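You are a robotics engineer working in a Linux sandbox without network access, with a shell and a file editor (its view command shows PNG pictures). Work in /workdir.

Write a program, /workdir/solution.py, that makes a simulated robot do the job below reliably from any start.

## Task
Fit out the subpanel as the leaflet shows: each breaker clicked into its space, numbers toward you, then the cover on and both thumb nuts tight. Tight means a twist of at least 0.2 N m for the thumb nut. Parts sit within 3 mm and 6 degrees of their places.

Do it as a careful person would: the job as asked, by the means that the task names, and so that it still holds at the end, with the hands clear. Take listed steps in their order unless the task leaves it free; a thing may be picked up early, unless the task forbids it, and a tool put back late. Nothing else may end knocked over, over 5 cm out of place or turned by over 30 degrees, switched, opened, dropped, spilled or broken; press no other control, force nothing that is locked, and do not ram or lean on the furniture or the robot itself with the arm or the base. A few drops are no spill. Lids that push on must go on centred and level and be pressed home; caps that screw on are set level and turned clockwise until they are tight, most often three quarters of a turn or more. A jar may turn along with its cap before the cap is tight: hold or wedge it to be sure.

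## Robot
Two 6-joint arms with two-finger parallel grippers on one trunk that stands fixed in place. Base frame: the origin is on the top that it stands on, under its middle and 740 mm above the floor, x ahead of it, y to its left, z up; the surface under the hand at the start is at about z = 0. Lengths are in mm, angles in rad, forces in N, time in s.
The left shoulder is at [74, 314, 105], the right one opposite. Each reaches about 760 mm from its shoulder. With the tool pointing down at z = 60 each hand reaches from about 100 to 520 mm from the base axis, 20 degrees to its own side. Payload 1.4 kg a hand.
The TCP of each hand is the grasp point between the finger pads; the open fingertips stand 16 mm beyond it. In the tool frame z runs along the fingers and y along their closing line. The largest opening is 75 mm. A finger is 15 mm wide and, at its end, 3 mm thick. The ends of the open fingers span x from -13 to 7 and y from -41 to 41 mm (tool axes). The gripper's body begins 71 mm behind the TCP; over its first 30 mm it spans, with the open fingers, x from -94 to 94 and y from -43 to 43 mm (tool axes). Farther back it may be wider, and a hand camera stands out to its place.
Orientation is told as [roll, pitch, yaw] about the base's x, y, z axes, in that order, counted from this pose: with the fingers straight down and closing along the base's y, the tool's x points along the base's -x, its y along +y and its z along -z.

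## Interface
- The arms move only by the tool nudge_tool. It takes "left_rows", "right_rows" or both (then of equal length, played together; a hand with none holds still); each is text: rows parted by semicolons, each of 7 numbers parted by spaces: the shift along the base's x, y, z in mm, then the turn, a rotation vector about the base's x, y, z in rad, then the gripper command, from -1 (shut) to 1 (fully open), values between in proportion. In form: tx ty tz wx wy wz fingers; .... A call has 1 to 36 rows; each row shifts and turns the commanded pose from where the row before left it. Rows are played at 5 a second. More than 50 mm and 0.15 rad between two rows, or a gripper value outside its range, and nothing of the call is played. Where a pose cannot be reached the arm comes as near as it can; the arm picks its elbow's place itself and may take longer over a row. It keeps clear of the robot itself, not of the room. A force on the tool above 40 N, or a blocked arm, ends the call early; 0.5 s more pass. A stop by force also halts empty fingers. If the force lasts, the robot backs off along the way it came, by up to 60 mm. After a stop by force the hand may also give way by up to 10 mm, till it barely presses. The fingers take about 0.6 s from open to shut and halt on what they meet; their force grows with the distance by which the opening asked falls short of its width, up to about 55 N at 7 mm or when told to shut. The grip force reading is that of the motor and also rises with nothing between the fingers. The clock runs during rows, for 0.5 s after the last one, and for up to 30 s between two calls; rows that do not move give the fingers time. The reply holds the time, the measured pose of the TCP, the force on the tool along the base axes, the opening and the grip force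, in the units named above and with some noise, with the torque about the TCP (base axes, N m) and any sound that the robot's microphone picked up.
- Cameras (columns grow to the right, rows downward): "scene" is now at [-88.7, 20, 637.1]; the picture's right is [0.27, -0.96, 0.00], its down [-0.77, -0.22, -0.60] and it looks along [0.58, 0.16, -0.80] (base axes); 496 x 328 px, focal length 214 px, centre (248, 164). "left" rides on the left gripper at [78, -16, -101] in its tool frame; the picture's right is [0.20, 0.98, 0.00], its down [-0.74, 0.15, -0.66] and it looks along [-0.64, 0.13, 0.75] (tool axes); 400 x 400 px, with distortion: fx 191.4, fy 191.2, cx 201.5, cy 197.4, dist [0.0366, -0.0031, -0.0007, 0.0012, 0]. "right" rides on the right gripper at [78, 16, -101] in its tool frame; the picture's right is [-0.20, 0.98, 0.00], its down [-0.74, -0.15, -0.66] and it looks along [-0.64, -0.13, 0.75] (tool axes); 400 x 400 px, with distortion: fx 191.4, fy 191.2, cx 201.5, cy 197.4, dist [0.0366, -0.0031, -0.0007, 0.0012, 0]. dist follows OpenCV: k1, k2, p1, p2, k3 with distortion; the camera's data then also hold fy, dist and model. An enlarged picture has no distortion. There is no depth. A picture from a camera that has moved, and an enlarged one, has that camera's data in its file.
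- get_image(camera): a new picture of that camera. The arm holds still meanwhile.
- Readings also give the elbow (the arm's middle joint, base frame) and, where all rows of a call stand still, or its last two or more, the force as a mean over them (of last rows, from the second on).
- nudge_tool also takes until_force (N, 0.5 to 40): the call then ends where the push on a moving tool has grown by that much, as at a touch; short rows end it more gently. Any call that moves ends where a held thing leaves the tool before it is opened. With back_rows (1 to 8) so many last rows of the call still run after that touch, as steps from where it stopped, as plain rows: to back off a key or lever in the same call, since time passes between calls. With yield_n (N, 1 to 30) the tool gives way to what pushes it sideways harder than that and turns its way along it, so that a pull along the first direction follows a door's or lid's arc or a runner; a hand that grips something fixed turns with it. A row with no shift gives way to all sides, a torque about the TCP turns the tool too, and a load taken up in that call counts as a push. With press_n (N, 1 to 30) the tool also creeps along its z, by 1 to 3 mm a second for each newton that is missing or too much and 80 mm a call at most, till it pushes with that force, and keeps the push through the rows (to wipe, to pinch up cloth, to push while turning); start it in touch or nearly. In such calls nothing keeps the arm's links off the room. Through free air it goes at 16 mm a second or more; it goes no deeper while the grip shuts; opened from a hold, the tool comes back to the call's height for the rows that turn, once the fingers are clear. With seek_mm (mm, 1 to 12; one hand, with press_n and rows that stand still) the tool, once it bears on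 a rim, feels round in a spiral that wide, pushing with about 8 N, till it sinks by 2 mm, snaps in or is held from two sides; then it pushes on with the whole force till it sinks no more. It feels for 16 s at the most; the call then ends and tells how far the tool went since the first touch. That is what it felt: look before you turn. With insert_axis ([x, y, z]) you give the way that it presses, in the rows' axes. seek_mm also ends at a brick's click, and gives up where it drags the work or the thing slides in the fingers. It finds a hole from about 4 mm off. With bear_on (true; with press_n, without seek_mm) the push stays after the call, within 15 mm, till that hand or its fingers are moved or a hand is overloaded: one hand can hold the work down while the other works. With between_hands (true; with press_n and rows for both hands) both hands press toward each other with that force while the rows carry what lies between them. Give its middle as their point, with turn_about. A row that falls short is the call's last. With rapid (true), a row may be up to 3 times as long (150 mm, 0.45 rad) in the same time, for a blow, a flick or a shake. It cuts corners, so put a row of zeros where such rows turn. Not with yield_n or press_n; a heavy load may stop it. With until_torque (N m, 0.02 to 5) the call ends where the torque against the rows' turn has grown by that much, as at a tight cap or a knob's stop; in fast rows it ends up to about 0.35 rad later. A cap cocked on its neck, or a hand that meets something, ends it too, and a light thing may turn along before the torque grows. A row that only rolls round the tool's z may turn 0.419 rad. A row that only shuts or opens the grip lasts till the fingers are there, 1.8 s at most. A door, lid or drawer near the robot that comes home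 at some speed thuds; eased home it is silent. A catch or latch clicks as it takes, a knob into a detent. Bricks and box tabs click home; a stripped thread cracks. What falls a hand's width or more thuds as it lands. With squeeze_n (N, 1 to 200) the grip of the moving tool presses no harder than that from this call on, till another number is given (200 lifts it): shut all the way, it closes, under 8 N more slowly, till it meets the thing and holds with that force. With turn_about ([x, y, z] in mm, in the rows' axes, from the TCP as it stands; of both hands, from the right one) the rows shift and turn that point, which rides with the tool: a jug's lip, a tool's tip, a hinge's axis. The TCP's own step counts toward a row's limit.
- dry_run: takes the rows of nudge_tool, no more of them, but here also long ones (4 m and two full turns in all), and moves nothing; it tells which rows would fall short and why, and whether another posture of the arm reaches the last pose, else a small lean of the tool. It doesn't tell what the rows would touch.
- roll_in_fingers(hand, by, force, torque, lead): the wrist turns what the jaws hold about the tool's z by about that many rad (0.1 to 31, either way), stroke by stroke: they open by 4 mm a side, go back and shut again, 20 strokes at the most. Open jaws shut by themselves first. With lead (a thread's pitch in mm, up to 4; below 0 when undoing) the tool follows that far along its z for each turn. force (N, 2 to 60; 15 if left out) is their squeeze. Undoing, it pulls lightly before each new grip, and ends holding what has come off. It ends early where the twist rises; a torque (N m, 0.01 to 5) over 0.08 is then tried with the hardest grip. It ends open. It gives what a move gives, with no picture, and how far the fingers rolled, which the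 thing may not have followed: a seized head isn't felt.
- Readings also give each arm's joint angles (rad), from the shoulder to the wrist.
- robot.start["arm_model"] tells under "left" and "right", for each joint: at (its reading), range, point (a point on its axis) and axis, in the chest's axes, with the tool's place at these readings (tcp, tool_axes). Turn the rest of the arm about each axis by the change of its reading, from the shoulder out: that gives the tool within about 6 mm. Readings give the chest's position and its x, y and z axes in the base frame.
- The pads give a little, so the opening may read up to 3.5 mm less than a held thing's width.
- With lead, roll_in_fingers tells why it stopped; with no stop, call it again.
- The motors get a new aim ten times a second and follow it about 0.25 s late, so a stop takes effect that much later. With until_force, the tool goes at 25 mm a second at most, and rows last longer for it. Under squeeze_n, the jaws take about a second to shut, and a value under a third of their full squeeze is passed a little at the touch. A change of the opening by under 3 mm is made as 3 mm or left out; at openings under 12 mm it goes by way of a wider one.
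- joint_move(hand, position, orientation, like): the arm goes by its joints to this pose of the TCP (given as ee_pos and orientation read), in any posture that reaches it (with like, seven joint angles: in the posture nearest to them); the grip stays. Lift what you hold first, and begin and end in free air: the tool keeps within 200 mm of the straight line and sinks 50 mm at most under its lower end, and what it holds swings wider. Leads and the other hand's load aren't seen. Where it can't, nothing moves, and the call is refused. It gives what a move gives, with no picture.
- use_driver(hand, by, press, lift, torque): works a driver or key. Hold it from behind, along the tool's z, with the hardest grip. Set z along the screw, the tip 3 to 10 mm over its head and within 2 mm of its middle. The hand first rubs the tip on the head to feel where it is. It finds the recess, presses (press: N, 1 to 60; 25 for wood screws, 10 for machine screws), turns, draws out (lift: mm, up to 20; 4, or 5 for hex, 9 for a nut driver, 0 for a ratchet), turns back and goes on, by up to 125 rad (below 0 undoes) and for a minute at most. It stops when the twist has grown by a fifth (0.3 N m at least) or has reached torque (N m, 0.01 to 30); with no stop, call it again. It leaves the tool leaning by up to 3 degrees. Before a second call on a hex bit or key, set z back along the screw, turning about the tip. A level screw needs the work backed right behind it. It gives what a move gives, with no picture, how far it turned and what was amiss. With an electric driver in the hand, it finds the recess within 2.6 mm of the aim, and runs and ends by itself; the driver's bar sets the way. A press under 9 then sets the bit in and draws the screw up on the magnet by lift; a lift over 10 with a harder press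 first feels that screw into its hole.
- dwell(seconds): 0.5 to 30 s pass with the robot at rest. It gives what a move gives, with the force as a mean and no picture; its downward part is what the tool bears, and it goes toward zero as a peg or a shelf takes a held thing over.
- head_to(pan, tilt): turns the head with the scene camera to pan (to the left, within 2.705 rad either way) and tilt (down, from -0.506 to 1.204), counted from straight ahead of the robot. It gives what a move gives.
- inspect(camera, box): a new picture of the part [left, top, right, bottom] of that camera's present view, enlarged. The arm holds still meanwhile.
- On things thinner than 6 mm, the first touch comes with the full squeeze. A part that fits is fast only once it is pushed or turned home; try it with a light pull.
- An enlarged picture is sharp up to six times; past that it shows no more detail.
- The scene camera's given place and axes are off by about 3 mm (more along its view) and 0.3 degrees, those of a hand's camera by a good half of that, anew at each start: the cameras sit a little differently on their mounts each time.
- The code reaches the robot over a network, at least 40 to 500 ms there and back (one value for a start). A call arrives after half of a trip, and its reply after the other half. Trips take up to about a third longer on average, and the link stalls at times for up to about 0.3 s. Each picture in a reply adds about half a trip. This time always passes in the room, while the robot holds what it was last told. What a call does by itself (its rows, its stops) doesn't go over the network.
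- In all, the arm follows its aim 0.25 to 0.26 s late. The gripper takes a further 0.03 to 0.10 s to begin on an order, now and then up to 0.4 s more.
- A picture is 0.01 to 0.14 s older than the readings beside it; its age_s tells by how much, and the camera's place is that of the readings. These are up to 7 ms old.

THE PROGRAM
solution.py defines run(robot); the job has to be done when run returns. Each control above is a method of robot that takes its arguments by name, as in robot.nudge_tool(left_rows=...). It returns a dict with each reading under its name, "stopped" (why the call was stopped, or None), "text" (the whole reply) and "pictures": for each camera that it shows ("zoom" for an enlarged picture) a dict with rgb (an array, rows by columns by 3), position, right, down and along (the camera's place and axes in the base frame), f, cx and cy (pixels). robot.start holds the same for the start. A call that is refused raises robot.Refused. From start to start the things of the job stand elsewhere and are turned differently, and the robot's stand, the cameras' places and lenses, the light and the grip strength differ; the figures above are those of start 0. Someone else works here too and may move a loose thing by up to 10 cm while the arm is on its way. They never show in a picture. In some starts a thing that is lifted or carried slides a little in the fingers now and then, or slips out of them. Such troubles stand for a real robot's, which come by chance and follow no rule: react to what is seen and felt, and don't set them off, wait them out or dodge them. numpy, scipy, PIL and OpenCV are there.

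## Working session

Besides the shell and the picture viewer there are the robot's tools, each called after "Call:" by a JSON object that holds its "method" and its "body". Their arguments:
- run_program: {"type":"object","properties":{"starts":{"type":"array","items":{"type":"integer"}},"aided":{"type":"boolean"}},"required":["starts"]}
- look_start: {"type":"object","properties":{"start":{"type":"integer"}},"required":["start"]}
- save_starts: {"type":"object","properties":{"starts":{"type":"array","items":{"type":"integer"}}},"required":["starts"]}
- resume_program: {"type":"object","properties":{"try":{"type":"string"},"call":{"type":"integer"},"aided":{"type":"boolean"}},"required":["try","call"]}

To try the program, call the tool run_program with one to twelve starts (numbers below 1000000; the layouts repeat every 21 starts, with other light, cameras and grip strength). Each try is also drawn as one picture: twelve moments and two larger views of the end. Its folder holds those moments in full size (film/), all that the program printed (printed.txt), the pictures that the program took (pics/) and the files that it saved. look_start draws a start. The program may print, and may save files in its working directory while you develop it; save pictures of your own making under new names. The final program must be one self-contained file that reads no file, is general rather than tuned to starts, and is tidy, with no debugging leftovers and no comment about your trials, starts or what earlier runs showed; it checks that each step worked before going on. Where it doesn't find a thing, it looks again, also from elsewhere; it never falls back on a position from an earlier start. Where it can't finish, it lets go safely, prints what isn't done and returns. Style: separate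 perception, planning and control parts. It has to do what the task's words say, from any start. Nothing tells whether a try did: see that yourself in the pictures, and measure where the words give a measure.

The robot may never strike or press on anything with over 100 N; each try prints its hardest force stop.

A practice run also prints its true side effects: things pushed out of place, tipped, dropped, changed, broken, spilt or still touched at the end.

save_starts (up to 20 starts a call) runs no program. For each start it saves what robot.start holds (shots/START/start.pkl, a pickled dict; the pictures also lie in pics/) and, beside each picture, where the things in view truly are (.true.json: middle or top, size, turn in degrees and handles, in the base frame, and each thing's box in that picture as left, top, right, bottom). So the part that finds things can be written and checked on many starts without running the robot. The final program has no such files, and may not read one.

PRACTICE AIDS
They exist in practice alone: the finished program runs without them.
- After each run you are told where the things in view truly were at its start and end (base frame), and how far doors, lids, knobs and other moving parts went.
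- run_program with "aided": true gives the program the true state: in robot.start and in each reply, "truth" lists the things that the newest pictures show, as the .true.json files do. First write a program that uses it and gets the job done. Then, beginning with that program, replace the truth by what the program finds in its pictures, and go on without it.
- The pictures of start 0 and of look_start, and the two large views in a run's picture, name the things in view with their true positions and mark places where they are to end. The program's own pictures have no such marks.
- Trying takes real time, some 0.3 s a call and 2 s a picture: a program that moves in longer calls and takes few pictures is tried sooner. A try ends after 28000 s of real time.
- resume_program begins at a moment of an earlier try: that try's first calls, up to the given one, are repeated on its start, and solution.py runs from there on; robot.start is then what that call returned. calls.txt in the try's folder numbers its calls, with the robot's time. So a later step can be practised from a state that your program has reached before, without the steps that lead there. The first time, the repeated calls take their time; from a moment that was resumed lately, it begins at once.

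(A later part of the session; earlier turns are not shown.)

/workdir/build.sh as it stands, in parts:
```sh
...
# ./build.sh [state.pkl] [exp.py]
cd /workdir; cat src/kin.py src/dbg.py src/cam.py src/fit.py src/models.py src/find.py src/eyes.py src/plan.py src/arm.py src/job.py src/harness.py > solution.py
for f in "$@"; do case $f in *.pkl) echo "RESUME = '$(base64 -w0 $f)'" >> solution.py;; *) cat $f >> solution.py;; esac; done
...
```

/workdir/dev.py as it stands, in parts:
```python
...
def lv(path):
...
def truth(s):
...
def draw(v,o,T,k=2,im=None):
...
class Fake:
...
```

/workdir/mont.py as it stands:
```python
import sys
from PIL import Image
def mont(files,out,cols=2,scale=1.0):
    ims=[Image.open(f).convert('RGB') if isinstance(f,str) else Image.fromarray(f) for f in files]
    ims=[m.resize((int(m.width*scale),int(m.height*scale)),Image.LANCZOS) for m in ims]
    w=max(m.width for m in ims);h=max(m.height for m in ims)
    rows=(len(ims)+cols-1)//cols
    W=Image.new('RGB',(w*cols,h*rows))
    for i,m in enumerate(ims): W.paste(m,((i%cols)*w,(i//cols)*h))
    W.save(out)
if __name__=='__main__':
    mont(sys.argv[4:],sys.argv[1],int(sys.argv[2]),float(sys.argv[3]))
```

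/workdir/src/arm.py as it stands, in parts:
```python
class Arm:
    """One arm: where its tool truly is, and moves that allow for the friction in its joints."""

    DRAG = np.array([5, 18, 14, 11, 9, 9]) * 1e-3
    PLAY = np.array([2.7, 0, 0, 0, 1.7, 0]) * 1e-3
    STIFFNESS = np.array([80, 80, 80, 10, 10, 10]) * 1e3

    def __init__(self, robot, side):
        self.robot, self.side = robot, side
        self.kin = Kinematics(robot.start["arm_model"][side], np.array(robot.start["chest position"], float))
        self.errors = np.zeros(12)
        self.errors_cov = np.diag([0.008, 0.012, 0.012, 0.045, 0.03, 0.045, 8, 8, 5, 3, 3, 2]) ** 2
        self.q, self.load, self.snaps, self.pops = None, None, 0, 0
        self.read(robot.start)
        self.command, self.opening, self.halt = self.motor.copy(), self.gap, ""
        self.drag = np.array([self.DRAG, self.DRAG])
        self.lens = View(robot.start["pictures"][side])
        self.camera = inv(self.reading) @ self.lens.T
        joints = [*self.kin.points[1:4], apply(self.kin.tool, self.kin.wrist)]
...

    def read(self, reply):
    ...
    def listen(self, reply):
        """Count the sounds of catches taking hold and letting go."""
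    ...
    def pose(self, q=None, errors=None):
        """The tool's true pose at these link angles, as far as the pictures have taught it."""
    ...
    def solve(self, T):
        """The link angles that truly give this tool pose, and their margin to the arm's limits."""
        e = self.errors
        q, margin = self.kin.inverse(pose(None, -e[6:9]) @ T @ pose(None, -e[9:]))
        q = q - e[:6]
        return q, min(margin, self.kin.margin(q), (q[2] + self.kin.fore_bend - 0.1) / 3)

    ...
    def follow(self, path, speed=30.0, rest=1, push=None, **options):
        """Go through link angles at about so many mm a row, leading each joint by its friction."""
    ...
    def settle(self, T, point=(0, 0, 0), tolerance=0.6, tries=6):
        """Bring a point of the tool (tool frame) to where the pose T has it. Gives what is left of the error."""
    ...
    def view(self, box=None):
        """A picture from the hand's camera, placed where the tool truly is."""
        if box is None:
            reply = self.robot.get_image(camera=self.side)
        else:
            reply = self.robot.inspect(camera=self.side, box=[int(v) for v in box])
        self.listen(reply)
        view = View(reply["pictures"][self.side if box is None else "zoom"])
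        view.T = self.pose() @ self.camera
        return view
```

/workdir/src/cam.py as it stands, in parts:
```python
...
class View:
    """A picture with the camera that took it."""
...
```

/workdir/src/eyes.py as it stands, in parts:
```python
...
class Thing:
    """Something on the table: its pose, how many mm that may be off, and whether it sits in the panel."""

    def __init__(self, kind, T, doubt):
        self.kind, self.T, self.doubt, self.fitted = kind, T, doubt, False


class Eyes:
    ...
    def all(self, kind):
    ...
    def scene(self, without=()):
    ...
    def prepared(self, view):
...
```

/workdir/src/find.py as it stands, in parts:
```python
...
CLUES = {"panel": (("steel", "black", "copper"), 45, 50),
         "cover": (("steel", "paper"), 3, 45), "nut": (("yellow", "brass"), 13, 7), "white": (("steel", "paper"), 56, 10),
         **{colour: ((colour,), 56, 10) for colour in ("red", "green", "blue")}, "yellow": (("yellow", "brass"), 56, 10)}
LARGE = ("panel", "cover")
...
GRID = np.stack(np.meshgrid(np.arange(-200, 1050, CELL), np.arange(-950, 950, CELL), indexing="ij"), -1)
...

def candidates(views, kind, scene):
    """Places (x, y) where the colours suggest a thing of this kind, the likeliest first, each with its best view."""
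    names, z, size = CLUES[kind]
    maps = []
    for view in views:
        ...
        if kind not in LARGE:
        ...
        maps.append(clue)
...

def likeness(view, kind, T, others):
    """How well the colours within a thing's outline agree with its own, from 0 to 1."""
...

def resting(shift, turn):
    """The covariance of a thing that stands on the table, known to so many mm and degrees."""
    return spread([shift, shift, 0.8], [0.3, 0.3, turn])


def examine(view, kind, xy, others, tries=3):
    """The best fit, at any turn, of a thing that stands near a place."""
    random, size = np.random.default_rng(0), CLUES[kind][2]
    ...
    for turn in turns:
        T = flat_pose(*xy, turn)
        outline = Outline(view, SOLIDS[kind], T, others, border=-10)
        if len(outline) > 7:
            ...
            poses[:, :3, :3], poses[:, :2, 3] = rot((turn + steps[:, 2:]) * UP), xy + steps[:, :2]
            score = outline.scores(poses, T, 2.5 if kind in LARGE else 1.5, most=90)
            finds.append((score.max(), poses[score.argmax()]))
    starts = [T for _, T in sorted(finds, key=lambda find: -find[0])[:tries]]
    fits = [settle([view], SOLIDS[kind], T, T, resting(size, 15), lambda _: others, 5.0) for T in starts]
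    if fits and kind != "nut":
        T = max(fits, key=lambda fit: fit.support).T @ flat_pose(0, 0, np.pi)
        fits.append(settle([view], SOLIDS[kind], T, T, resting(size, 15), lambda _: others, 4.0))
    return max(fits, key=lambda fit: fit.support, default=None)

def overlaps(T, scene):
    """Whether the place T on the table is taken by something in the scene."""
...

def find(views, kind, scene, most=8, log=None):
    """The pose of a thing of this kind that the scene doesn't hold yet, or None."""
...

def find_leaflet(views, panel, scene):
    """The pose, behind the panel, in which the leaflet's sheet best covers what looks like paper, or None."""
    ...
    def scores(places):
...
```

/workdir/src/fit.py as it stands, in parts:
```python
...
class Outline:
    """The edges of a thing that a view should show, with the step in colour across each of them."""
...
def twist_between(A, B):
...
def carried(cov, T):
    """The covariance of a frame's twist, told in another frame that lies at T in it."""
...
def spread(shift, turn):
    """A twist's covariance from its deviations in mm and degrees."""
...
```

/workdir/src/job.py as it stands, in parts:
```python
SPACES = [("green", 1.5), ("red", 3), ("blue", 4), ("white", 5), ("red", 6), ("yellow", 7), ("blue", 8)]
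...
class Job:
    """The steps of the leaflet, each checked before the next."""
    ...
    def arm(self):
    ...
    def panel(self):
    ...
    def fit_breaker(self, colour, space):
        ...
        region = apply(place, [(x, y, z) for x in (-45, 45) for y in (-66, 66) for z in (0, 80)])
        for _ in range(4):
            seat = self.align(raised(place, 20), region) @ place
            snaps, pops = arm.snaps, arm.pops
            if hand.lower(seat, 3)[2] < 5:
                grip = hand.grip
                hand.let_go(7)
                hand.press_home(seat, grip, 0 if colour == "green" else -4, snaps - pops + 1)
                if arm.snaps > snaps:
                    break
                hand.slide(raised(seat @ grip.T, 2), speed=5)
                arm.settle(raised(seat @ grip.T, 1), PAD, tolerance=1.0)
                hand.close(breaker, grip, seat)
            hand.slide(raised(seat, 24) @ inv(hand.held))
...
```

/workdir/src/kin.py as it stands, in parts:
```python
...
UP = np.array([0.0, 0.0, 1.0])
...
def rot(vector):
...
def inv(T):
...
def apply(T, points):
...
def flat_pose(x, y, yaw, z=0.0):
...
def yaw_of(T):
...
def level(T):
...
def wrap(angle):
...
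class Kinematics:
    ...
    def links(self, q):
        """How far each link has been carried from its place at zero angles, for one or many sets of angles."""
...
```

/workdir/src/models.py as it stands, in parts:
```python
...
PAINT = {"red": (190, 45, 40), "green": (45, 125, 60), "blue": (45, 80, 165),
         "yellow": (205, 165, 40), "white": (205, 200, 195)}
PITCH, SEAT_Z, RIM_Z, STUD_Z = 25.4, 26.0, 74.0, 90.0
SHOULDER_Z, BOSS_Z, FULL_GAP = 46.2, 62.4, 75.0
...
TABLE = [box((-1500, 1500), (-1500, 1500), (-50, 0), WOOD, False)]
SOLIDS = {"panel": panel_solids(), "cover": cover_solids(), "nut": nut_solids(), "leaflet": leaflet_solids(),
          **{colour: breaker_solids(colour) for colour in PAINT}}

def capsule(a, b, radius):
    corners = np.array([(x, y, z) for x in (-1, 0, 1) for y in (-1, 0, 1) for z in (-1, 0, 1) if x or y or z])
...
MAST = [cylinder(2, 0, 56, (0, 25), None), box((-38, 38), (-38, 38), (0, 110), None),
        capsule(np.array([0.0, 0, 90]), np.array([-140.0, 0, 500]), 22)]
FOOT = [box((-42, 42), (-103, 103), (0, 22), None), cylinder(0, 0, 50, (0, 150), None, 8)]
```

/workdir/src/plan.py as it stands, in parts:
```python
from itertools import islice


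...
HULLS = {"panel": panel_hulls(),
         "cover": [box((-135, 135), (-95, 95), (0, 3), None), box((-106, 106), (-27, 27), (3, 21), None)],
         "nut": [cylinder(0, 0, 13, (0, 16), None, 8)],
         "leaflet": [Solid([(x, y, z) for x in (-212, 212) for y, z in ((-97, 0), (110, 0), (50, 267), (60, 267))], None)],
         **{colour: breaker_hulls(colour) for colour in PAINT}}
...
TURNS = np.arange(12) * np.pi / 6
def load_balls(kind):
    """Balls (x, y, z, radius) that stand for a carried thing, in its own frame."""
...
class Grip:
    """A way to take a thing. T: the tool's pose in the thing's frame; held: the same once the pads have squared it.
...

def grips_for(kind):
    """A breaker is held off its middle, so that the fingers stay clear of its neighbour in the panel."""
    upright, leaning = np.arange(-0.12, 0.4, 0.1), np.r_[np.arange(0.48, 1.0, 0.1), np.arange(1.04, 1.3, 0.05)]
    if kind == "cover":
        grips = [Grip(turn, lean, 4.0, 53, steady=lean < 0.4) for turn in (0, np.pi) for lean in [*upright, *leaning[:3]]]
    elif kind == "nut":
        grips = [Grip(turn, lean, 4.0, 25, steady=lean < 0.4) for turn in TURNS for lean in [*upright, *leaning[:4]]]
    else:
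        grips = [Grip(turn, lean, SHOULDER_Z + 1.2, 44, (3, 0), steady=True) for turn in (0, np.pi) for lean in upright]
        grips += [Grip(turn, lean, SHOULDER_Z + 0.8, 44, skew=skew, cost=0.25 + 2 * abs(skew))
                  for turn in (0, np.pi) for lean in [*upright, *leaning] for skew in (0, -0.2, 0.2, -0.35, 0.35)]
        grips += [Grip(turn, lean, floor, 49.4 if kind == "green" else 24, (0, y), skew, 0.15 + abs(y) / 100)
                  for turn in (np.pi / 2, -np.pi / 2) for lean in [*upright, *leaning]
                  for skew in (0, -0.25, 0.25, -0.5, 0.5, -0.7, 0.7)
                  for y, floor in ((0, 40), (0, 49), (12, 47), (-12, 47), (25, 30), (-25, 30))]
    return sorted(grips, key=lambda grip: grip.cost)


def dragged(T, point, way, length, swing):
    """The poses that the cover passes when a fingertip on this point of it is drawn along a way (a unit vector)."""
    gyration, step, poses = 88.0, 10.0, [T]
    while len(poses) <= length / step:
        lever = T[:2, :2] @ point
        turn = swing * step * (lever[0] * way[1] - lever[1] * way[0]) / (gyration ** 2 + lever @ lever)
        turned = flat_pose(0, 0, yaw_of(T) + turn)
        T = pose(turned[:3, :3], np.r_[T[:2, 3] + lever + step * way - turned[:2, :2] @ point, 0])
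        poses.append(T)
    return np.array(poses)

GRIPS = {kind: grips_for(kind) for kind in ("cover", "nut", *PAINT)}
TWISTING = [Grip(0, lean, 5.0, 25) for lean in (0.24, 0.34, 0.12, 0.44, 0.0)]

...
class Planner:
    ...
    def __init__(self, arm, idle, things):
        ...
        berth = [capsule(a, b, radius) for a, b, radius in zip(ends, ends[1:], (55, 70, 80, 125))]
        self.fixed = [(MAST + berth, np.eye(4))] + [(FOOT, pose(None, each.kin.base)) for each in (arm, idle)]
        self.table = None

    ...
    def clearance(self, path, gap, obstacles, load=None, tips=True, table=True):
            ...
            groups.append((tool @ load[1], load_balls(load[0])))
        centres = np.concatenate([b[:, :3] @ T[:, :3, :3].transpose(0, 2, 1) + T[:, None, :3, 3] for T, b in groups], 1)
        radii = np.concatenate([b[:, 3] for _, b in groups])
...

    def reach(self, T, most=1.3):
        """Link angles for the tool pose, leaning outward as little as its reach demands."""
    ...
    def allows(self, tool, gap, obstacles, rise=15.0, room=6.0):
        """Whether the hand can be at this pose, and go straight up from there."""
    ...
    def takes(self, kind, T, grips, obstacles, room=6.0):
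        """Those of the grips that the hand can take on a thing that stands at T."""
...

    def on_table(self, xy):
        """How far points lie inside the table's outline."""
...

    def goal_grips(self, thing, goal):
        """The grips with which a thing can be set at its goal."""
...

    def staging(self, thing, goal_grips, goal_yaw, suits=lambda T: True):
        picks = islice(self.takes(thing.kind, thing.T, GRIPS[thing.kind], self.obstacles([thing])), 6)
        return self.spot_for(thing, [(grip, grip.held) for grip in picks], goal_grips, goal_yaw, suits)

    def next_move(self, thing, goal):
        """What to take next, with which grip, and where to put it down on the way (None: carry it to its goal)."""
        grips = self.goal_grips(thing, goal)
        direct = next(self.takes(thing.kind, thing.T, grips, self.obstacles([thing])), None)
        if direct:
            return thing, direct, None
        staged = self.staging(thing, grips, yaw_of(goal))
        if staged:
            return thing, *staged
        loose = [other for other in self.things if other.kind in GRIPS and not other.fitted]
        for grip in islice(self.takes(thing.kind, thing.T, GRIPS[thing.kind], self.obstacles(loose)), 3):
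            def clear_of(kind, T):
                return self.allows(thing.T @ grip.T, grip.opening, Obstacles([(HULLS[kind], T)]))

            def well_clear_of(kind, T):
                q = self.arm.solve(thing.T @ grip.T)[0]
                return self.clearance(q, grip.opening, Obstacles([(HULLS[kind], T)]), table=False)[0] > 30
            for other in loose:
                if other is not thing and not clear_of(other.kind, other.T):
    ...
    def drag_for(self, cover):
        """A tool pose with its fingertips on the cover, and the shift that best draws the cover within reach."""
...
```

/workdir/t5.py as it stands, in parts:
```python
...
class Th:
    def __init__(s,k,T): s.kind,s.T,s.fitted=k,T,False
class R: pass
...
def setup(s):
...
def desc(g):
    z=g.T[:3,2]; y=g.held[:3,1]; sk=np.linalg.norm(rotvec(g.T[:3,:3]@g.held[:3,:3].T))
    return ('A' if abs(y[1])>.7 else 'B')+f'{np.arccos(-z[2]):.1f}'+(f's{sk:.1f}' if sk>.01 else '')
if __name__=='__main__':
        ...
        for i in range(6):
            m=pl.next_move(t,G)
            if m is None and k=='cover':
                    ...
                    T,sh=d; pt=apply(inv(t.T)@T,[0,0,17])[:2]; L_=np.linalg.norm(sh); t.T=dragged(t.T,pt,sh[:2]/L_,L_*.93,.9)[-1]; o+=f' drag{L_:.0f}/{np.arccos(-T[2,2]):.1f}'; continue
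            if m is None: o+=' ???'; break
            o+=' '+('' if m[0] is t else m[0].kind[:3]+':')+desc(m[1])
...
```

Call:
{"method": "resume_program", "body": {"try": "023_start7", "call": 169}}

```text
start 7: the program ran to its end; ended at 367 s after 85 calls; force stops 0; side effects: none; picture: runs/026_start7/film.png
truly, at the start (base frame, mm): kitchen subpanel middle [397.0, 208.0, 45.0], turned -134.0 degrees; panel cover middle [754.0, 312.0, 11.0], turned -124.0 degrees; green double breaker middle [75.0, 77.0, 36.0], turned -154.0 degrees; red breaker middle [547.0, 410.0, 36.0], turned -166.0 degrees; blue breaker middle [131.0, -37.0, 36.0], turned -155.0 degrees; white breaker middle [503.0, 546.0, 36.0], turned -119.0 degrees; red breaker middle [194.0, 120.0, 36.0], turned -118.0 degrees; yellow breaker middle [649.0, 584.0, 36.0], turned -139.0 degrees; blue breaker middle [663.0, 495.0, 36.0], turned -127.0 degrees; thumb nut middle [282.0, 23.0, 8.0], turned -118.0 degrees; thumb nut middle [199.0, 7.0, 8.0], turned -120.0 degrees; subpanel leaflet middle [523.0, 4.0, 133.0], turned -135.0 degrees
truly, at the end (base frame, mm): kitchen subpanel middle [397.0, 208.0, 45.0], turned -134.0 degrees; panel cover middle [754.0, 312.0, 11.0], turned -124.0 degrees; green double breaker middle [450.0, 263.0, 62.0], turned -134.0 degrees; red breaker middle [547.0, 410.0, 36.0], turned -166.0 degrees; blue breaker middle [406.0, 217.0, 62.0], turned -134.0 degrees; red breaker middle [424.0, 236.0, 62.0], turned -134.0 degrees; blue breaker middle [663.0, 495.0, 36.0], turned -127.0 degrees; thumb nut middle [282.0, 23.0, 8.0], turned -118.0 degrees; thumb nut middle [199.0, 7.0, 8.0], turned -120.0 degrees
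.2 cmd [42.6 27.3 86.2] motor [42.3 27.1 86.6] off [-1.  -2.6  2.5]
       [-1.  -1.2  1.2] [-1.  -1.2  1.1] [-1.2 -1.3  0.4] then [42.3 27.  86.7] [ 0.1 -0.2  0.1]
35 0.25 70 t=277.9 cmd [42.6 27.3 69.3] motor [43.3 25.8 71.8] off [-4.3 -4.8 -3.2]
       [ 1.1 -0.   5.3] [1.4 0.2 5. ] [1.4 0.2 5.1] then [43.1 25.3 70.9] [2.3 1.3 3.8]
35 0.15 60 t=285.2 cmd [45.1 21.6 59.3] motor [45.4 21.7 59.8] off [ 0.5 -2.4 -5.9]
       [-1.5 -1.3 -5.5] [ 0.2 -0.5 -5.8] [ 0.9 -0.2 -4.2] then [46.4 21.4 60. ] [ 2.   1.  -5.3]
35 0.6 86 t=292.3 cmd [33.9 47.4 86.6] motor [32.8 48.4 85.9] off [-1.  -1.1  2.9]
       [-1.3 -1.4  0.6] [-1.4 -1.6  0.7] [-1.4 -1.6  0.7] then [32.8 48.2 86.1] [-0.3 -0.2  0.6]
35 0.35 82 t=298.1 cmd [40.1 33.  82.6] motor [40.2 30.8 83.3] off [ 2.3 -2.3  8.8]
       [-0.3 -1.1  3.3] [-0.9 -1.1  1.5] [-1.  -1.1  1.5] then [40.4 30.  83.5] [0.6 0.1 1.9]
35 0.45 83 t=304.5 cmd [37.6 38.8 83.6] motor [36.6 39.2 83. ] off [ 0.4 -2.1  5.3]
       [-1.4 -1.4 -0.1] [-1.5 -1.4  0. ] [-1.4 -1.4  0. ] then [36.6 39.2 83. ] [-0.4 -0.1  0. ]
35 0.35 50 t=311.4 cmd [40.1 33.  49.3] motor [39.2 32.1 50.9] off [-3.2 -8.5  9.3]
       [-0.5 -0.9 -1.8] [-0.5 -0.8 -1.8] [-0.4 -0.8 -1.8] then [39.4 32.1 50.9] [ 0.5  0.5 -0.9]
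20 0.25 85.6 t=319.1 cmd [42.6 27.3 86.2] motor [44.1 24.4 88.2] off [ 1.4 -5.2 -0.2]
       [-0.9 -0.9  1.4] [-0.9 -0.9  1.4] [-1.  -0.9  1.4] then [44.1 24.4 88.2] [-0.1  0.   0.1]
20 0.25 70 t=326.7 cmd [42.6 27.3 69.3] motor [43.1 24.6 71.4] off [-0.5 -6.6  6.5]
       [-0.7 -1.1 -1. ] [-0.5 -1.  -0.9] [-0.7 -1.1 -2.8] then [43.1 25.2 71.2] [ 0.4  0.1 -2.3]
20 0.15 60 t=335.2 cmd [45.1 21.6 59.3] motor [45.4 21.  62.1] off [-4.8 -7.3 -8.1]
       [-0.4 -0.8  6.4] [-0.1 -0.8 13.4] [-0.1 -0.7 13. ] then [45.4 18.6 61.8] [ 1.3  0.6 11.8]
20 0.6 86 t=342.6 cmd [33.9 47.4 86.6] motor [32.7 48.7 85.8] off [ 0.6 -4.8  2.1]
       [-0.9 -1.1  0.6] [-1.  -1.1  0.6] [-1.  -1.1  0.6] then [32.8 48.4 85.9] [-0.1  0.1  0.9]
20 0.35 82 t=349.3 cmd [40.1 33.  82.6] motor [39.8 31.9 82.6] off [ 3.8 -3.7  8.9]
       [-0.6 -1.2 -0.4] [-0.6 -1.2 -0.4] [-0.6 -1.2 -0.5] then [39.8 31.9 82.6] [ 0.5 -0.  -0.8]
20 0.45 83 t=356.1 cmd [37.6 38.8 83.6] motor [36.2 40.6 82.4] off [ 1.5 -5.6  2.5]
       [-1.2 -1.  -0. ] [-1.2 -1.  -0. ] [-1.2 -0.9 -0. ] then [36.3 40.5 82.4] [0.  0.2 0.1]
20 0.35 50 t=364.2 cmd [40.1 33.  49.3] motor [39.6 32.4 51.6] off [-4.4 -7.7  1.8]
       [-1.2 -1.1 -0.7] [-1.1 -1.  -0.7] [-1.1 -1.  -0.7] then [39.6 32.3 51.5] [0.3 0.3 0. ]
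```

```bash
cd /workdir
cp -r src src_023 && python3 - <<'E'
import re
def sub(f,a,b,n=1):
    s=open(f).read(); assert s.count(a)>=1,(f,a); open(f,'w').write(s.replace(a,b) if n==0 else s.replace(a,b,n))
# ---- arm
sub('src/arm.py','''    STIFFNESS = np.array([80, 80, 80, 10, 10, 10]) * 1e3
''','''    STIFFNESS = np.array([80, 80, 80, 10, 10, 10]) * 1e3
    EASY_BEND, STRETCHED = 0.3, 0.03
''')
sub('src/arm.py','''        self.q, self.load, self.snaps, self.pops = None, None, 0, 0
''','''        self.q, self.load, self.snaps, self.pops, self.least_bend = None, None, 0, 0, self.EASY_BEND
''')
sub('src/arm.py','''        """The link angles that truly give this tool pose, and their margin to the arm's limits."""''','''        """The link angles that truly give this tool pose, and their margin to the arm's limits.
        A nearly straight elbow counts as a limit, since the arm doesn't come to rest there."""''')
sub('src/arm.py','(q[2] + self.kin.fore_bend - 0.1) / 3)','(q[2] + self.kin.fore_bend - self.least_bend) / 3)')
sub('src/arm.py','''        if box is None:
            reply = self.robot.get_image(camera=self.side)
        else:
            reply = self.robot.inspect(camera=self.side, box=[int(v) for v in box])
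        self.listen(reply)
        view = View(reply["pictures"][self.side if box is None else "zoom"])
        view.T''','''        for _ in range(4):
            if box is None:
                reply = self.robot.get_image(camera=self.side)
            else:
                reply = self.robot.inspect(camera=self.side, box=[int(v) for v in box])
            self.listen(reply)
            view = View(reply["pictures"][self.side if box is None else "zoom"])
            if np.linalg.norm(view.T[:3, 3] - apply(self.reading, self.camera[:3, 3])) < 3:
                break
            print("   still moving", view.T[:3, 3] - apply(self.reading, self.camera[:3, 3]))  #D
            self.read(self.robot.dwell(seconds=1))
        view.T''')
sub('src/arm.py','''"""A picture from the hand's camera, placed where the tool truly is."""''','''"""A picture from the hand's camera at rest, placed where the tool truly is."""''')
# ---- models
sub('src/models.py','''def capsule(a, b, radius):''','''def rest_poses(kind):
    """The ways in which a thing can lie on the table, upright first; a breaker also on its sides and ends."""
    poses = [np.eye(4)]
    for turn in ([0, 1, 0], [0, -1, 0], [1, 0, 0], [-1, 0, 0]) if kind in PAINT else ():
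        R = rot(np.pi / 2 * np.array(turn))
        poses.append(pose(R, -R @ [0, 0, 56] * [1, 1, 0] - UP * (SOLIDS[kind][0].vertices @ R[2]).min()))
    return poses


RESTS = {kind: rest_poses(kind) for kind in SOLIDS}


def rest_of(kind, T):
    return max(RESTS[kind], key=lambda rest: rest[2, :3] @ T[2, :3])


def rested(kind, T):
    """The nearest pose in which the thing rests on the table."""
    rest = rest_of(kind, T)
    return level(T @ inv(rest)) @ rest


def upright(T):
    return T[2, 2] > 0.9


def capsule(a, b, radius):''')
# ---- find
sub('src/find.py','''def candidates(views, kind, scene):
    """Places (x, y) where the colours suggest a thing of this kind, the likeliest first, each with its best view."""
    names, z, size = CLUES[kind]
''','''def candidates(views, kind, rest, scene):
    """Places (x, y) where the colours suggest a thing of this kind, the likeliest first, each with its best view."""
    names, z, size = CLUES[kind]
    z = z if upright(rest) else 1.5 * rest[2, 3]
''')
sub('src/find.py','''def resting(shift, turn):
    """The covariance of a thing that stands on the table, known to so many mm and degrees."""
    return spread([shift, shift, 0.8], [0.3, 0.3, turn])


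def examine(view, kind, xy, others, tries=3):
    """The best fit, at any turn, of a thing that stands near a place."""''','''def resting(shift, turn, rest=np.eye(4)):
    """The covariance of a thing that rests on the table, known to so many mm and degrees."""
    return carried(spread([shift, shift, 0.8], [0.3, 0.3, turn]), rest)


def examine(view, kind, rest, xy, others, tries=3):
    """The best fit, at any turn, of a thing that rests near a place."""''')
sub('src/find.py','''        T = flat_pose(*xy, turn)
''','''        T = flat_pose(*xy, turn) @ rest
''')
sub('src/find.py','''            score = outline.scores(poses, T, 2.5 if kind in LARGE else 1.5, most=90)
            finds.append((score.max(), poses[score.argmax()]))
    starts = [T for _, T in sorted(finds, key=lambda find: -find[0])[:tries]]
    fits = [settle([view], SOLIDS[kind], T, T, resting(size, 15), lambda _: others, 5.0) for T in starts]
    if fits and kind != "nut":
        T = max(fits, key=lambda fit: fit.support).T @ flat_pose(0, 0, np.pi)
        fits.append(settle([view], SOLIDS[kind], T, T, resting(size, 15), lambda _: others, 4.0))
''','''            score = outline.scores(poses @ rest, T, 2.5 if kind in LARGE else 1.5, most=90)
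            finds.append((score.max(), poses[score.argmax()] @ rest))

    def fitted(T, reach):
        return settle([view], SOLIDS[kind], T, T, resting(size, 15, rest_of(kind, T)), lambda _: others, reach)

    fits = [fitted(T, 5.0) for _, T in sorted(finds, key=lambda find: -find[0])[:tries]]
    if fits and kind != "nut":
        fits.append(fitted(max(fits, key=lambda fit: fit.support).T @ flat_pose(0, 0, np.pi), 4.0))
''')
s=open('src/find.py').read()
a=s.index('def find(views'); b=s.index('def find_leaflet')
s=s[:a]+'''def find(views, kind, scene, toppled=False, most=8):
    """The pose of a thing of this kind that the scene doesn't hold yet, or None."""
    best, merit = None, 0.0
    for rest in RESTS[kind][:2] + RESTS[kind][3:4] if toppled else RESTS[kind][:1]:
        for xy, view in islice(candidates(views, kind, rest, scene), most if upright(rest) else 3):
            others = scene + view.robot + [(TABLE, np.eye(4))]
            fit = examine(view, kind, rest, xy, others)
            if fit is not None and fit.count > (60 if kind in LARGE else 9) and not overlaps(fit.T, scene):
                alike = likeness(view, kind, fit.T, others)
                LOG.append((kind, xy, fit.T[:3, 3], fit.T[2, :3], round(fit.support, 2), fit.count, round(alike, 2)))  #D
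                if fit.support > 0.5 and alike > 0.3 and fit.support + alike / 2 > merit:
                    best, merit = fit.T, fit.support + alike / 2
            if merit > 0.95:
                break
    return None if best is None else rested(kind, best)


'''+s[b:]
open('src/find.py','w').write("from itertools import islice\n"+s)
open('src/dbg.py','a').write("LOG = []\n")
E
ls runs/014_start10/pics | tail -40 | grep -v json | tr '\n' ' '; grep -n "yellow" runs/014_start10/printed.txt | tail -8 | cut -c1-150
```

```text
972_zoom.png 974_scene.png 975_zoom.png 976_zoom.png 977_zoom.png 978_zoom.png 980_left.png 982_left.png 984_left.png 986_scene.png 987_zoom.png 988_zoom.png 989_zoom.png 990_zoom.png 992_scene.png 993_zoom.png 994_zoom.png 995_zoom.png 996_zoom.png 998_left.png 443:Trouble with the yellow breaker in space 7: no yellow is in sight.
444:=== the yellow breaker in space 7  t=1065
445:Trouble with the yellow breaker in space 7: no yellow is in sight.
446:=== the yellow breaker in space 7  t=1172
447:Trouble with the yellow breaker in space 7: no yellow is in sight.
448:=== the yellow breaker in space 7  t=1279
449:Trouble with the yellow breaker in space 7: no yellow is in sight.
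450:Not done: the yellow breaker in space 7, and the steps after it.
```

```bash
cd /workdir && sed -i 's/^from itertools import islice$//' src/plan.py && cat > t9.py <<'E'
from dev import *
import time
r=Fake(pickle.load(open('shots/10/start.pkl','rb'))); job=Job(r); eyes=job.eyes
P=truth(10)['kitchen subpanel'][0]
eyes.things+= [Thing('panel',P,1),Thing('leaflet',truth(10)['subpanel leaflet'][0],1),Thing('cover',truth(10)['panel cover'][0],1),Thing('blue',truth(10)['blue breaker'][1],1)]
for k,n in SPACES[:5]: eyes.things.append(Thing(k,P@pose(None,((n-4.5)*PITCH,0,SEAT_Z)),1))
d='runs/014_start10/pics/'
def V(n):
    v=eyes.prepared(lv(d+n+'.png')); v.robot=[(MAST,np.eye(4))]; return v
ims=[]
for vs in ([V(f'{n}_zoom') for n in (987,988,989,990,993,994,995,996)],[V('980_left')],[V('982_left')],[V('984_left')],[V('998_left')]):
    for top in (False,True):
        LOG.clear(); t=time.time(); T=find(vs,'yellow',eyes.scene(),top); print(top,None if T is None else (T[:3,3],T[2,:3]),'%.1fs'%(time.time()-t))
    for l in LOG: print('    ',*l[1:])
    for v in vs:
        if T is not None:
            o=Outline(v,SOLIDS['yellow'],T,[])
            if len(o)>5: ims.append(cv2.resize(draw(v,o,T,2),(500,400)))
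        elif len(vs)==1: ims.append(cv2.resize(v.rgb,(500,400)))
Image.fromarray(np.hstack(ims[:4])).save('pics/m.png')
E
python3 t9.py
```

```text
False None 1.4s
True (array([490., 603.,  12.]), array([1., 0., 0.])) 2.1s
     [448. 622.] [463.  602.4  -0. ] [-0.  0.  1.] 0.37 59 0.18
     [ 716. -326.] [ 719.3 -351.3    0.1] [-0. -0.  1.] 0.34 53 0.06
     [ 424. -726.] [ 441.9 -732.1   -0. ] [-0. -0.  1.] 0.29 56 0.05
     [ 736. -410.] [ 737.7 -423.8   -0.1] [-0.  0.  1.] 0.41 53 0.05
     [ 348. -638.] [ 350.8 -636.6    0. ] [0. 0. 1.] 0.32 50 0.05
     [ 768. -442.] [ 762.6 -449.1    0. ] [-0. -0.  1.] 0.33 60 0.05
     [ 736. -370.] [ 738.6 -385.2    0.1] [ 0. -0.  1.] 0.46 59 0.05
     [ 768. -398.] [ 745.1 -391.2   -0.1] [0. 0. 1.] 0.41 63 0.05
     [484. 658.] [490.  603.   11.9] [ 1. -0. -0.] 0.95 30 0.44
     [448. 618.] [523.3 614.7  38. ] [-0.  1. -0.] 0.35 44 0.15
False None 0.5s
True None 1.3s
     [ -52. -794.] [ -38.5 -802.     0.1] [-0. -0.  1.] 0.16 33 0.03
     [ -32. -942.] [ -22.6 -959.4    0. ] [0. 0. 1.] 0.26 34 0.03
     [208.  10.] [208.   -5.4  -0. ] [ 0. -0.  1.] 0.15 80 0.0
     [ -72. -950.] [-108.  -965.1   12. ] [-1.  0.  0.] 0.27 29 0.02
     [228. -14.] [250.4 -52.3  12. ] [-1. -0. -0.] 0.23 87 0.17
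     [ -52. -786.] [   5.  -770.2   38.1] [ 0. -1. -0.] 0.28 20 0.53
     [208.  10.] [221.9 -32.8  38. ] [-0.  1. -0.] 0.23 79 0.01
     [ -32. -930.] [ -33.4 -860.9   38. ] [-0. -1.  0.] 0.34 23 0.31
False None 0.0s
True None 0.1s
False None 0.3s
True None 0.9s
     [ 320. -522.] [ 302.4 -541.3    0. ] [0. 0. 1.] 0.14 43 0.02
     [ 308. -470.] [ 312.4 -454.8   -0. ] [0. 0. 1.] 0.2 54 0.05
     [ 348. -638.] [ 291.4 -667.7   12. ] [-1. -0. -0.] 0.46 30 0.05
     [ 332. -574.] [ 275.6 -604.    12. ] [-1.  0.  0.] 0.44 30 0.05
     [ 360. -690.] [ 305.5 -724.3   12.1] [-1. -0. -0.] 0.5 28 0.06
     [ 320. -522.] [ 261.1 -543.9   38. ] [ 0.  1. -0.] 0.42 45 0.05
False None 0.3s
True (array([526.9, 636.7,  12. ]), array([-1.,  0.,  0.])) 1.0s
     [500. 638.] [516.2 654.8   0. ] [-0. -0.  1.] 0.24 57 0.22
     [924. 146.] [916.1 160.8   0. ] [-0.  0.  1.] 0.06 49 0.06
     [524. 690.] [526.9 636.7  12.1] [-1. -0.  0.] 0.62 38 0.33
     [500. 634.] [569.3 643.9  38.1] [0. 1. 0.] 0.23 57 0.18
     [924. 146.] [981.7 184.2  38.1] [ 0.  1. -0.] 0.27 43 0.09
     [884. 166.] [851.3 224.7  37.9] [ 0. -1.  0.] 0.12 29 0.63
```

View /workdir/pics/m.png

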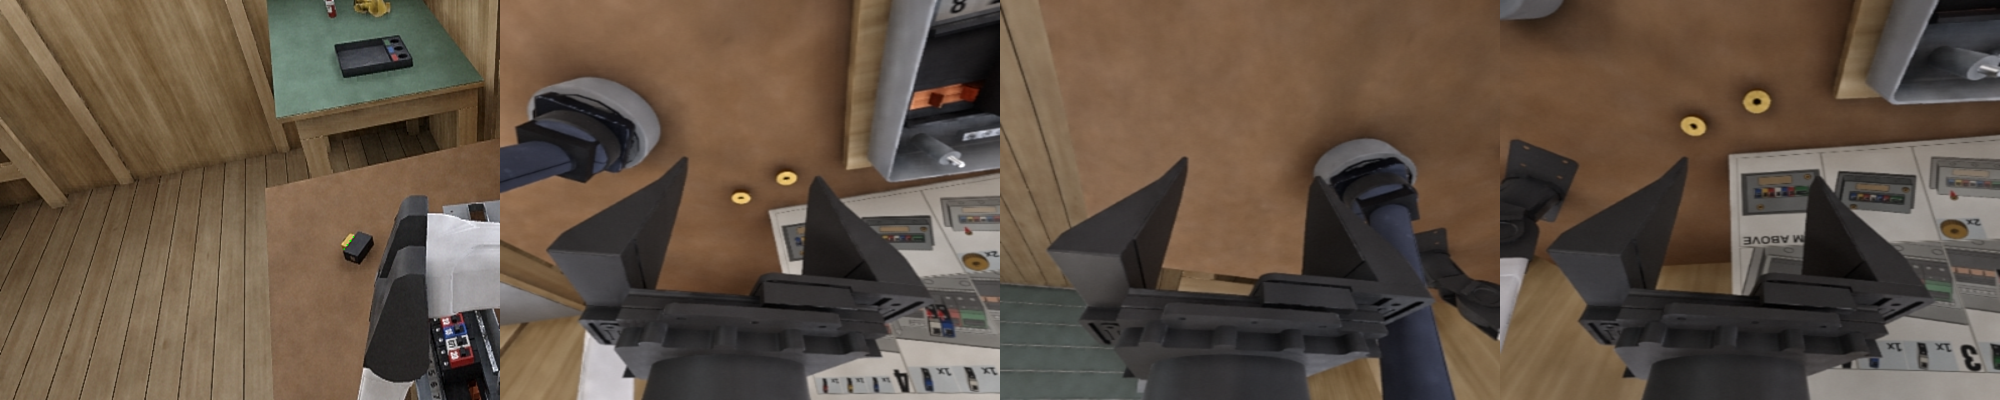

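```bash
cd /workdir && python3 - <<'E'
def sub(f,a,b,n=1):
    s=open(f).read(); assert s.count(a)>=1,(f,a); open(f,'w').write(s.replace(a,b) if n==0 else s.replace(a,b,n))
def between(f,a,b,new):
    s=open(f).read(); i=s.index(a); j=s.index(b,i); open(f,'w').write(s[:i]+new+s[j:])
P='src/plan.py'
between(P,'def grips_for(kind):','def dragged(','''def grips_for(kind):
    """A breaker is held off its middle, so that the fingers stay clear of its neighbour in the panel."""
    steep, leaning = np.arange(-0.12, 0.4, 0.1), np.r_[np.arange(0.48, 1.0, 0.1), np.arange(1.04, 1.3, 0.05)]
    inward = [-0.25, -0.4, -0.55]
    if kind == "cover":
        grips = [Grip(turn, lean, 4.0, 53, steady=lean < 0.4) for turn in (0, np.pi) for lean in [*steep, *leaning[:3]]]
    elif kind == "nut":
        grips = [Grip(turn, lean, 4.0, 25, steady=lean in steep) for turn in TURNS for lean in [*steep, *leaning[:4], *inward[:2]]]
    else:
        grips = [Grip(turn, lean, SHOULDER_Z + 1.2, 44, (3, 0), steady=True) for turn in (0, np.pi) for lean in steep]
        grips += [Grip(turn, lean, SHOULDER_Z + 0.8, 44, skew=skew, cost=0.25 + 2 * abs(skew))
                  for turn in (0, np.pi) for lean in [*steep, *leaning, *inward] for skew in (0, -0.2, 0.2, -0.35, 0.35)]
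        grips += [Grip(turn, lean, floor, 49.4 if kind == "green" else 24, (0, y), skew, 0.15 + abs(y) / 100)
                  for turn in (np.pi / 2, -np.pi / 2) for lean in [*steep, *leaning, *inward]
                  for skew in (0, -0.25, 0.25, -0.5, 0.5, -0.7, 0.7)
                  for y, floor in ((0, 40), (0, 49), (12, 47), (-12, 47), (25, 30), (-25, 30))]
    return sorted(grips, key=lambda grip: grip.cost)


def toppled_grips_for(colour):
    """Grips on a breaker that lies on a side or an end; the first ones can stand it up in one move."""
    leans = [sign * lean for lean in (1.0, 0.9, 0.8, 1.1, 1.2, 0.7, 1.35, 1.5, 1.7, 1.9, 2.1) for sign in (1, -1)]
    return [grip for lean in leans for side in (1, -1) for grip in (
        Grip(np.pi / 2 * (1 - side), lean, SHOULDER_Z + 2.5, 44),
        Grip(np.pi / 2 * side, lean, 24, 49.4 if colour == "green" else 24, (0, 20 * side * np.sign(lean))))]


''')
sub(P,'''TWISTING =''','''TOPPLED_GRIPS = {colour: toppled_grips_for(colour) for colour in PAINT}
TWISTING =''')
sub(P,'''        self.fixed = [(MAST + berth, np.eye(4))] + [(FOOT, pose(None, each.kin.base)) for each in (arm, idle)]
''','''        self.fixed = [(MAST + berth, np.eye(4))] + [(FOOT + [capsule(0 * UP, 105 * UP, radius)], pose(None, each.kin.base))
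                                                    for each, radius in ((arm, 72), (idle, 80))]
''')
between(P,'''        centres = np.concatenate([b[:, :3] @''','''    def reach(self''','''        centres = [b[:, :3] @ T[:, :3, :3].transpose(0, 2, 1) + T[:, None, :3, 3] for T, b in groups]
        shoulder, elbow = (links[:, None, 1, :3] @ np.r_[point, 1] for point in arm.kin.points[1:3])
        along = ((centres[0] - shoulder) * (elbow - shoulder)).sum(-1, keepdims=True) / arm.kin.upper ** 2
        upper_arm = np.linalg.norm(centres[0] - shoulder - along.clip(0, 1) * (elbow - shoulder), axis=-1) - 42
        centres, radii = np.concatenate(centres, 1), np.concatenate([b[:, 3] for _, b in groups])
        apart = np.minimum(obstacles.apart(centres), centres[..., 2] if table else np.inf)
        return np.minimum((apart - radii).min(1), (upper_arm - groups[0][1][:, 3]).min(1))

''')
between(P,'''    def on_table(self''','''    def goal_grips(self''','''    def picks(self, thing, obstacles, grips=None):
        """The grips that the hand can take on a thing where it is, but for those like one that has failed on it."""
        grips = grips if grips is not None else (GRIPS if upright(thing.T) else TOPPLED_GRIPS)[thing.kind]
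        fresh = (grip for grip in grips
                 if all(np.linalg.norm(twist_between(grip.T, old.T)[3:]) > 0.15 for old in thing.failed))
        return self.takes(thing.kind, thing.T, fresh, obstacles)

    def on_table(self, xy):
        """How far points lie inside the table's outline."""
        return -(xy @ self.table[:, :2].T + self.table[:, 2]).max(-1)

    def spots(self, thing, goal_yaw, rest):
        """Free poses on the table to which a thing could be moved, the handiest first."""
        xy, base, yaw = GRID[::7, ::7].reshape(-1, 2), self.arm.kin.base[:2], yaw_of(thing.T)
        xy = xy[(self.on_table(xy) > (110 if thing.kind == "cover" else 70)) & (np.linalg.norm(xy - base, axis=1) < 620)]
        places = np.c_[xy, np.zeros(len(xy))]
        remote = np.linalg.norm(xy - thing.T[:2, 3], axis=1) + 2 * np.abs(np.linalg.norm(xy - base, axis=1) - 380)
        obstacles, balls, found = self.obstacles([thing]), load_balls(thing.kind), []
        for turn in yaw + np.r_[wrap(goal_yaw - yaw) * np.array([0, 0.5, 1]), -0.5, 0.5] if upright(thing.T) else TURNS:
            T = flat_pose(0, 0, turn) @ rest
            rooms = (obstacles.apart(apply(T, balls[:, :3]) + places[:, None]) - balls[:, 3]).min(1)
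            costs = remote + 60 * abs(wrap(goal_yaw - turn)) * upright(rest) - 4 * np.minimum(rooms, 55)
            found += [(cost, pose(None, place) @ T) for cost, place, room in zip(costs, places, rooms) if room > 20]
        return [T for _, T in sorted(found, key=lambda spot: spot[0])]

    def spot_for(self, thing, holds, next_grips, goal_yaw, suits=lambda T: True, rest=np.eye(4)):
        """One of the holds (grip, tool pose on the thing) and a spot to put the thing, where a next grip can follow."""
        obstacles = self.obstacles([thing])
        for T in self.spots(thing, goal_yaw, rest)[:700] if holds else ():
            grip = next((g for g, held in holds if self.allows(T @ held, g.opening, obstacles, room=8)), None)
            if grip and suits(T) and next(self.takes(thing.kind, T, next_grips, obstacles, 14), None):
                return grip, T
        return None

''')
between(P,'''    def staging(self''','''            def clear_of(kind, T):''','''    def staging(self, thing, goal_grips, goal_yaw, suits=lambda T: True):
        """A grip and a spot that bring a thing a step nearer to being taken with one of the goal grips."""
        holds = [(grip, grip.held) for grip in islice(self.picks(thing, self.obstacles([thing])), 6)]
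        if upright(thing.T):
            return (self.spot_for(thing, holds, goal_grips, goal_yaw, suits)
                    or thing.kind == "nut" and None)
        righting = [grip for grip in TOPPLED_GRIPS[thing.kind] if grip.T[2, 2] < -0.4]
        return (self.spot_for(thing, [hold for hold in holds if hold[0] in righting], GRIPS[thing.kind][:60], goal_yaw, suits)
                or self.spot_for(thing, holds, righting[:12], goal_yaw, suits, rest_of(thing.kind, thing.T)))

    def next_move(self, thing, goal):
        """What to take next, with which grip, and where to put it down on the way (None: carry it to its goal)."""
        grips = self.goal_grips(thing, goal)
        direct = upright(thing.T) and next(self.picks(thing, self.obstacles([thing]), grips), None)
        if direct:
            return thing, direct, None
        staged = self.staging(thing, grips, yaw_of(goal))
        if staged:
            return thing, *staged
        loose = [other for other in self.things if other.kind in GRIPS and not other.fitted]
        for grip in islice(self.picks(thing, self.obstacles(loose)), 3):
''')
sub(P,'''            return (self.spot_for(thing, holds, goal_grips, goal_yaw, suits)
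                    or thing.kind == "nut" and None)
''','''            return self.spot_for(thing, holds, goal_grips, goal_yaw, suits)
''')
sub('src/eyes.py','''    """Something on the table: its pose, how many mm that may be off, and whether it sits in the panel."""

    def __init__(self, kind, T, doubt):
        self.kind, self.T, self.doubt, self.fitted = kind, T, doubt, False
''','''    """Something on the table: its pose, how many mm that may be off, whether it sits in the panel,
    and the grips that have failed on it where it lies."""

    def __init__(self, kind, T, doubt):
        self.kind, self.T, self.doubt, self.fitted, self.failed = kind, T, doubt, False, []
''')
sub('t5.py','s.kind,s.T,s.fitted=k,T,False','s.kind,s.T,s.fitted,s.failed=k,T,False,[]')
between('t5.py','''            m=pl.next_move(t,G)''','''            if m is None: o+=''','''            for arm.least_bend in (Arm.EASY_BEND,Arm.STRETCHED):
                m=pl.next_move(t,G); d=m is None and k=='cover' and pl.drag_for(t)
                if m or d: break
            if arm.least_bend<.1: o+=' !'
            if d:
                T,sh=d; pt=apply(inv(t.T)@T,[0,0,17])[:2]; L_=np.linalg.norm(sh); t.T=dragged(t.T,pt,sh[:2]/L_,L_*.93,.9)[-1]; o+=f' drag{L_:.0f}/{np.arccos(-T[2,2]):.1f}'; continue
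''')
for f in ('t5.py','src/dbg.py'):
    sub(f,"f'{np.arccos(-z[2]):.1f}'","f'{np.arccos(-z[2])*np.sign(-g.T[2,0]):.1f}'")
E
nproc; time (for s in 0 1 2 3 4 5 6 7 8 9 10 11 12 13 14 15 17 18 19; do echo $s; done | OMP_NUM_THREADS=1 xargs -P 6 -n 1 python3 t5.py | sort -n)
```

```text
2
0 12s gre A0.2|red A0.2|blu A0.7 A0.1|whi A0.2|red A0.4|yel B1.0 A0.2|blu A0.5 A0.2|cov drag210/0.8 A0.6 A0.2|nut A0.2|nut A0.2
1 16s gre A0.2|red A0.1|blu B0.6 A0.2|whi B0.6 A0.2|red A0.2|yel A1.0 A0.2|blu B0.6 A0.2|cov drag210/0.9 drag210/0.3 A0.2|nut A0.2|nut A0.2
2 13s gre A0.2 A0.2|red A-0.0|blu A0.2|whi A0.4|red A0.2|yel B1.0 A0.2|blu A1.0 A0.2|cov drag210/0.8 A0.6 A0.4|nut A0.2|nut A0.2
3 12s gre A-0.1|red A0.2|blu B0.7 A0.2|whi A0.3|red A0.2|yel A1.1 A0.2|blu A0.4|cov drag210/0.9 A0.6 A0.2|nut A0.2|nut B0.5 A0.2
4 17s gre A0.2|red A0.2|blu A0.3 A0.2|whi A0.3|red B0.9 A0.2|yel ! ???|blu B0.9 A0.2|cov drag110/0.8 drag210/0.8 drag190/0.3 A0.6 A0.2|nut A0.2|nut A0.2
5 11s gre A0.2|red A0.2|blu A0.2 A0.2|whi A-0.1|red A0.2|yel B0.9 A0.2|blu A0.4|cov drag210/0.7 A0.6 A0.2|nut A0.2|nut B0.4
6 9s gre A0.3 A0.2|red A-0.1|blu A0.1|whi A0.2|red A0.4|yel B1.1s0.7 A0.2|blu A0.7 A0.2|cov drag210/0.9 A0.7 A0.2|nut A0.2|nut A0.2
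7 10s gre A0.2 A0.2|red A0.2|blu A0.2|whi A0.4|red A0.3|yel A0.9 A0.2|blu A1.0 A0.2|cov drag210/0.7 A0.7 A0.2|nut B0.2|nut A0.2
8 13s gre A0.2|red A0.2|blu A0.2|whi A0.5 A0.2|red A0.2|yel A0.9 A0.2|blu A0.9 A0.2|cov drag210/0.8 drag210/0.3 A0.4|nut B0.2|nut A0.2
9 14s gre A0.2 A0.2|red A0.2|blu A0.2 A-0.0|whi B0.5 A0.2|red A0.3|yel A1.0 A0.2|blu A0.8 A0.2|cov drag210/0.9 A0.7 A0.2|nut A0.2|nut A0.2
10 10s gre A0.2 A-0.0|red A0.2|blu B-0.0 A-0.1|whi A0.2|red A0.2|yel B0.9 A0.2|blu A0.7 A0.2|cov drag210/0.5 A0.4|nut B0.2|nut A0.2
11 15s gre A0.2|red A0.2|blu A-0.0|whi A0.6 A0.2|red A0.2|yel A0.8 A0.2|blu A1.0 A0.2|cov drag210/0.8 drag210/0.2 A0.7 A0.2|nut A0.2|nut A0.2
12 13s gre B-0.0 A0.2|red A0.2|blu A0.2|whi A0.4|red A0.2|yel A1.0 A0.2|blu A0.7 A0.2|cov drag210/0.8 A0.5 A0.2|nut A-0.1|nut A0.2
13 10s gre A0.2|red A0.2 A0.2|blu A0.4 A0.1|whi A0.2|red A0.4|yel A0.5 A0.2|blu A0.7 A0.2|cov drag210/0.8 A0.6 A0.2|nut A0.2|nut A0.2
14 8s gre A0.2|red A0.2|blu A-0.1|whi A0.3|red A0.2|yel A0.9 A0.2|blu A0.6 A0.2|cov drag210/0.5 A0.4|nut A0.2|nut A0.2
15 9s gre A0.2|red A0.2|blu A0.2|whi A0.2|red A0.3|yel A0.8 A0.2|blu A0.8 A0.2|cov drag210/0.8 A0.7 A0.3|nut A0.2|nut A0.2
17 4s gre A0.3|red A0.2|blu A0.2|whi A0.2|red A0.2|yel A0.2|blu B1.1s0.2 A0.2|cov A-0.0|nut B0.3|nut B-0.4 B0.2
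18 9s gre A0.3 A-0.1|red A0.2|blu A0.7 A0.2|whi A0.5 A0.2|red A0.2|yel B1.0 A0.2|blu A0.6 A0.2|cov drag70/0.5 drag30/0.7 drag30/0.5 drag30/0.8 drag30/0.8 drag30/0.8|nut A0.2|nut A0.3
19 5s gre A0.2|red A0.2|blu A0.2|whi A0.2|red B0.6 A0.2|yel blu:A0.9 B1.1s0.7 A0.3|blu A0.2|cov drag210/0.9 drag210/0.3 A0.7 A0.2|nut A0.2|nut A0.2
real	0m50.059s
user	1m15.025s
sys	0m19.982s
```

```bash
cd /workdir && cat > t9.py <<'E'
from t5 import *
import t5
def drawmap(pl,th,name,extra=()):
    im=np.full((700,700,3),255,np.uint8)
    f=lambda p:np.round(np.c_[350-np.asarray(p)[:,1]*.45,560-np.asarray(p)[:,0]*.45]).astype(np.int32)
    g=GRID[::3,::3].reshape(-1,2); 
    for p in f(g[pl.on_table(g)>0]): cv2.circle(im,tuple(p),1,(220,200,170),-1)
    for sol,T in pl.fixed+[(HULLS[t.kind],t.T) for t in th]:
        for s in sol: cv2.polylines(im,[cv2.convexHull(f(apply(T,s.vertices)))],True,(0,0,0))
    for T,k in extra: cv2.polylines(im,[cv2.convexHull(f(apply(T,HULLS[k][0].vertices)))],True,(255,0,0))
    return im
if __name__=='__main__':
    arm,pl,th,P=setup(18)
    th[:]=[t for t in th if t.kind not in PAINT]; t=th[1]; ex=[]; T0=t.T
    for i in range(3):
        d=pl.drag_for(t); T,sh=d; pt=apply(inv(t.T)@T,[0,0,17])[:2]; L_=np.linalg.norm(sh); print(pt,sh); t.T=dragged(t.T,pt,sh[:2]/L_,L_*.93,.9)[-1]; ex.append((t.T,'cover'))
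    t.T=T0
    a=drawmap(pl,th,'',ex)
    arm,pl,th,P=setup(4); b=drawmap(pl,th,'')
    Image.fromarray(np.hstack([a,b])).save('pics/m.png')
E
python3 t9.py
```

```text
[ 58.5 -59.4] [-60.6 -35.    0. ]
[-53.7 -58.9] [-30.   0.   0.]
[-59.2 -65.7] [-29.   -7.8   0. ]
```

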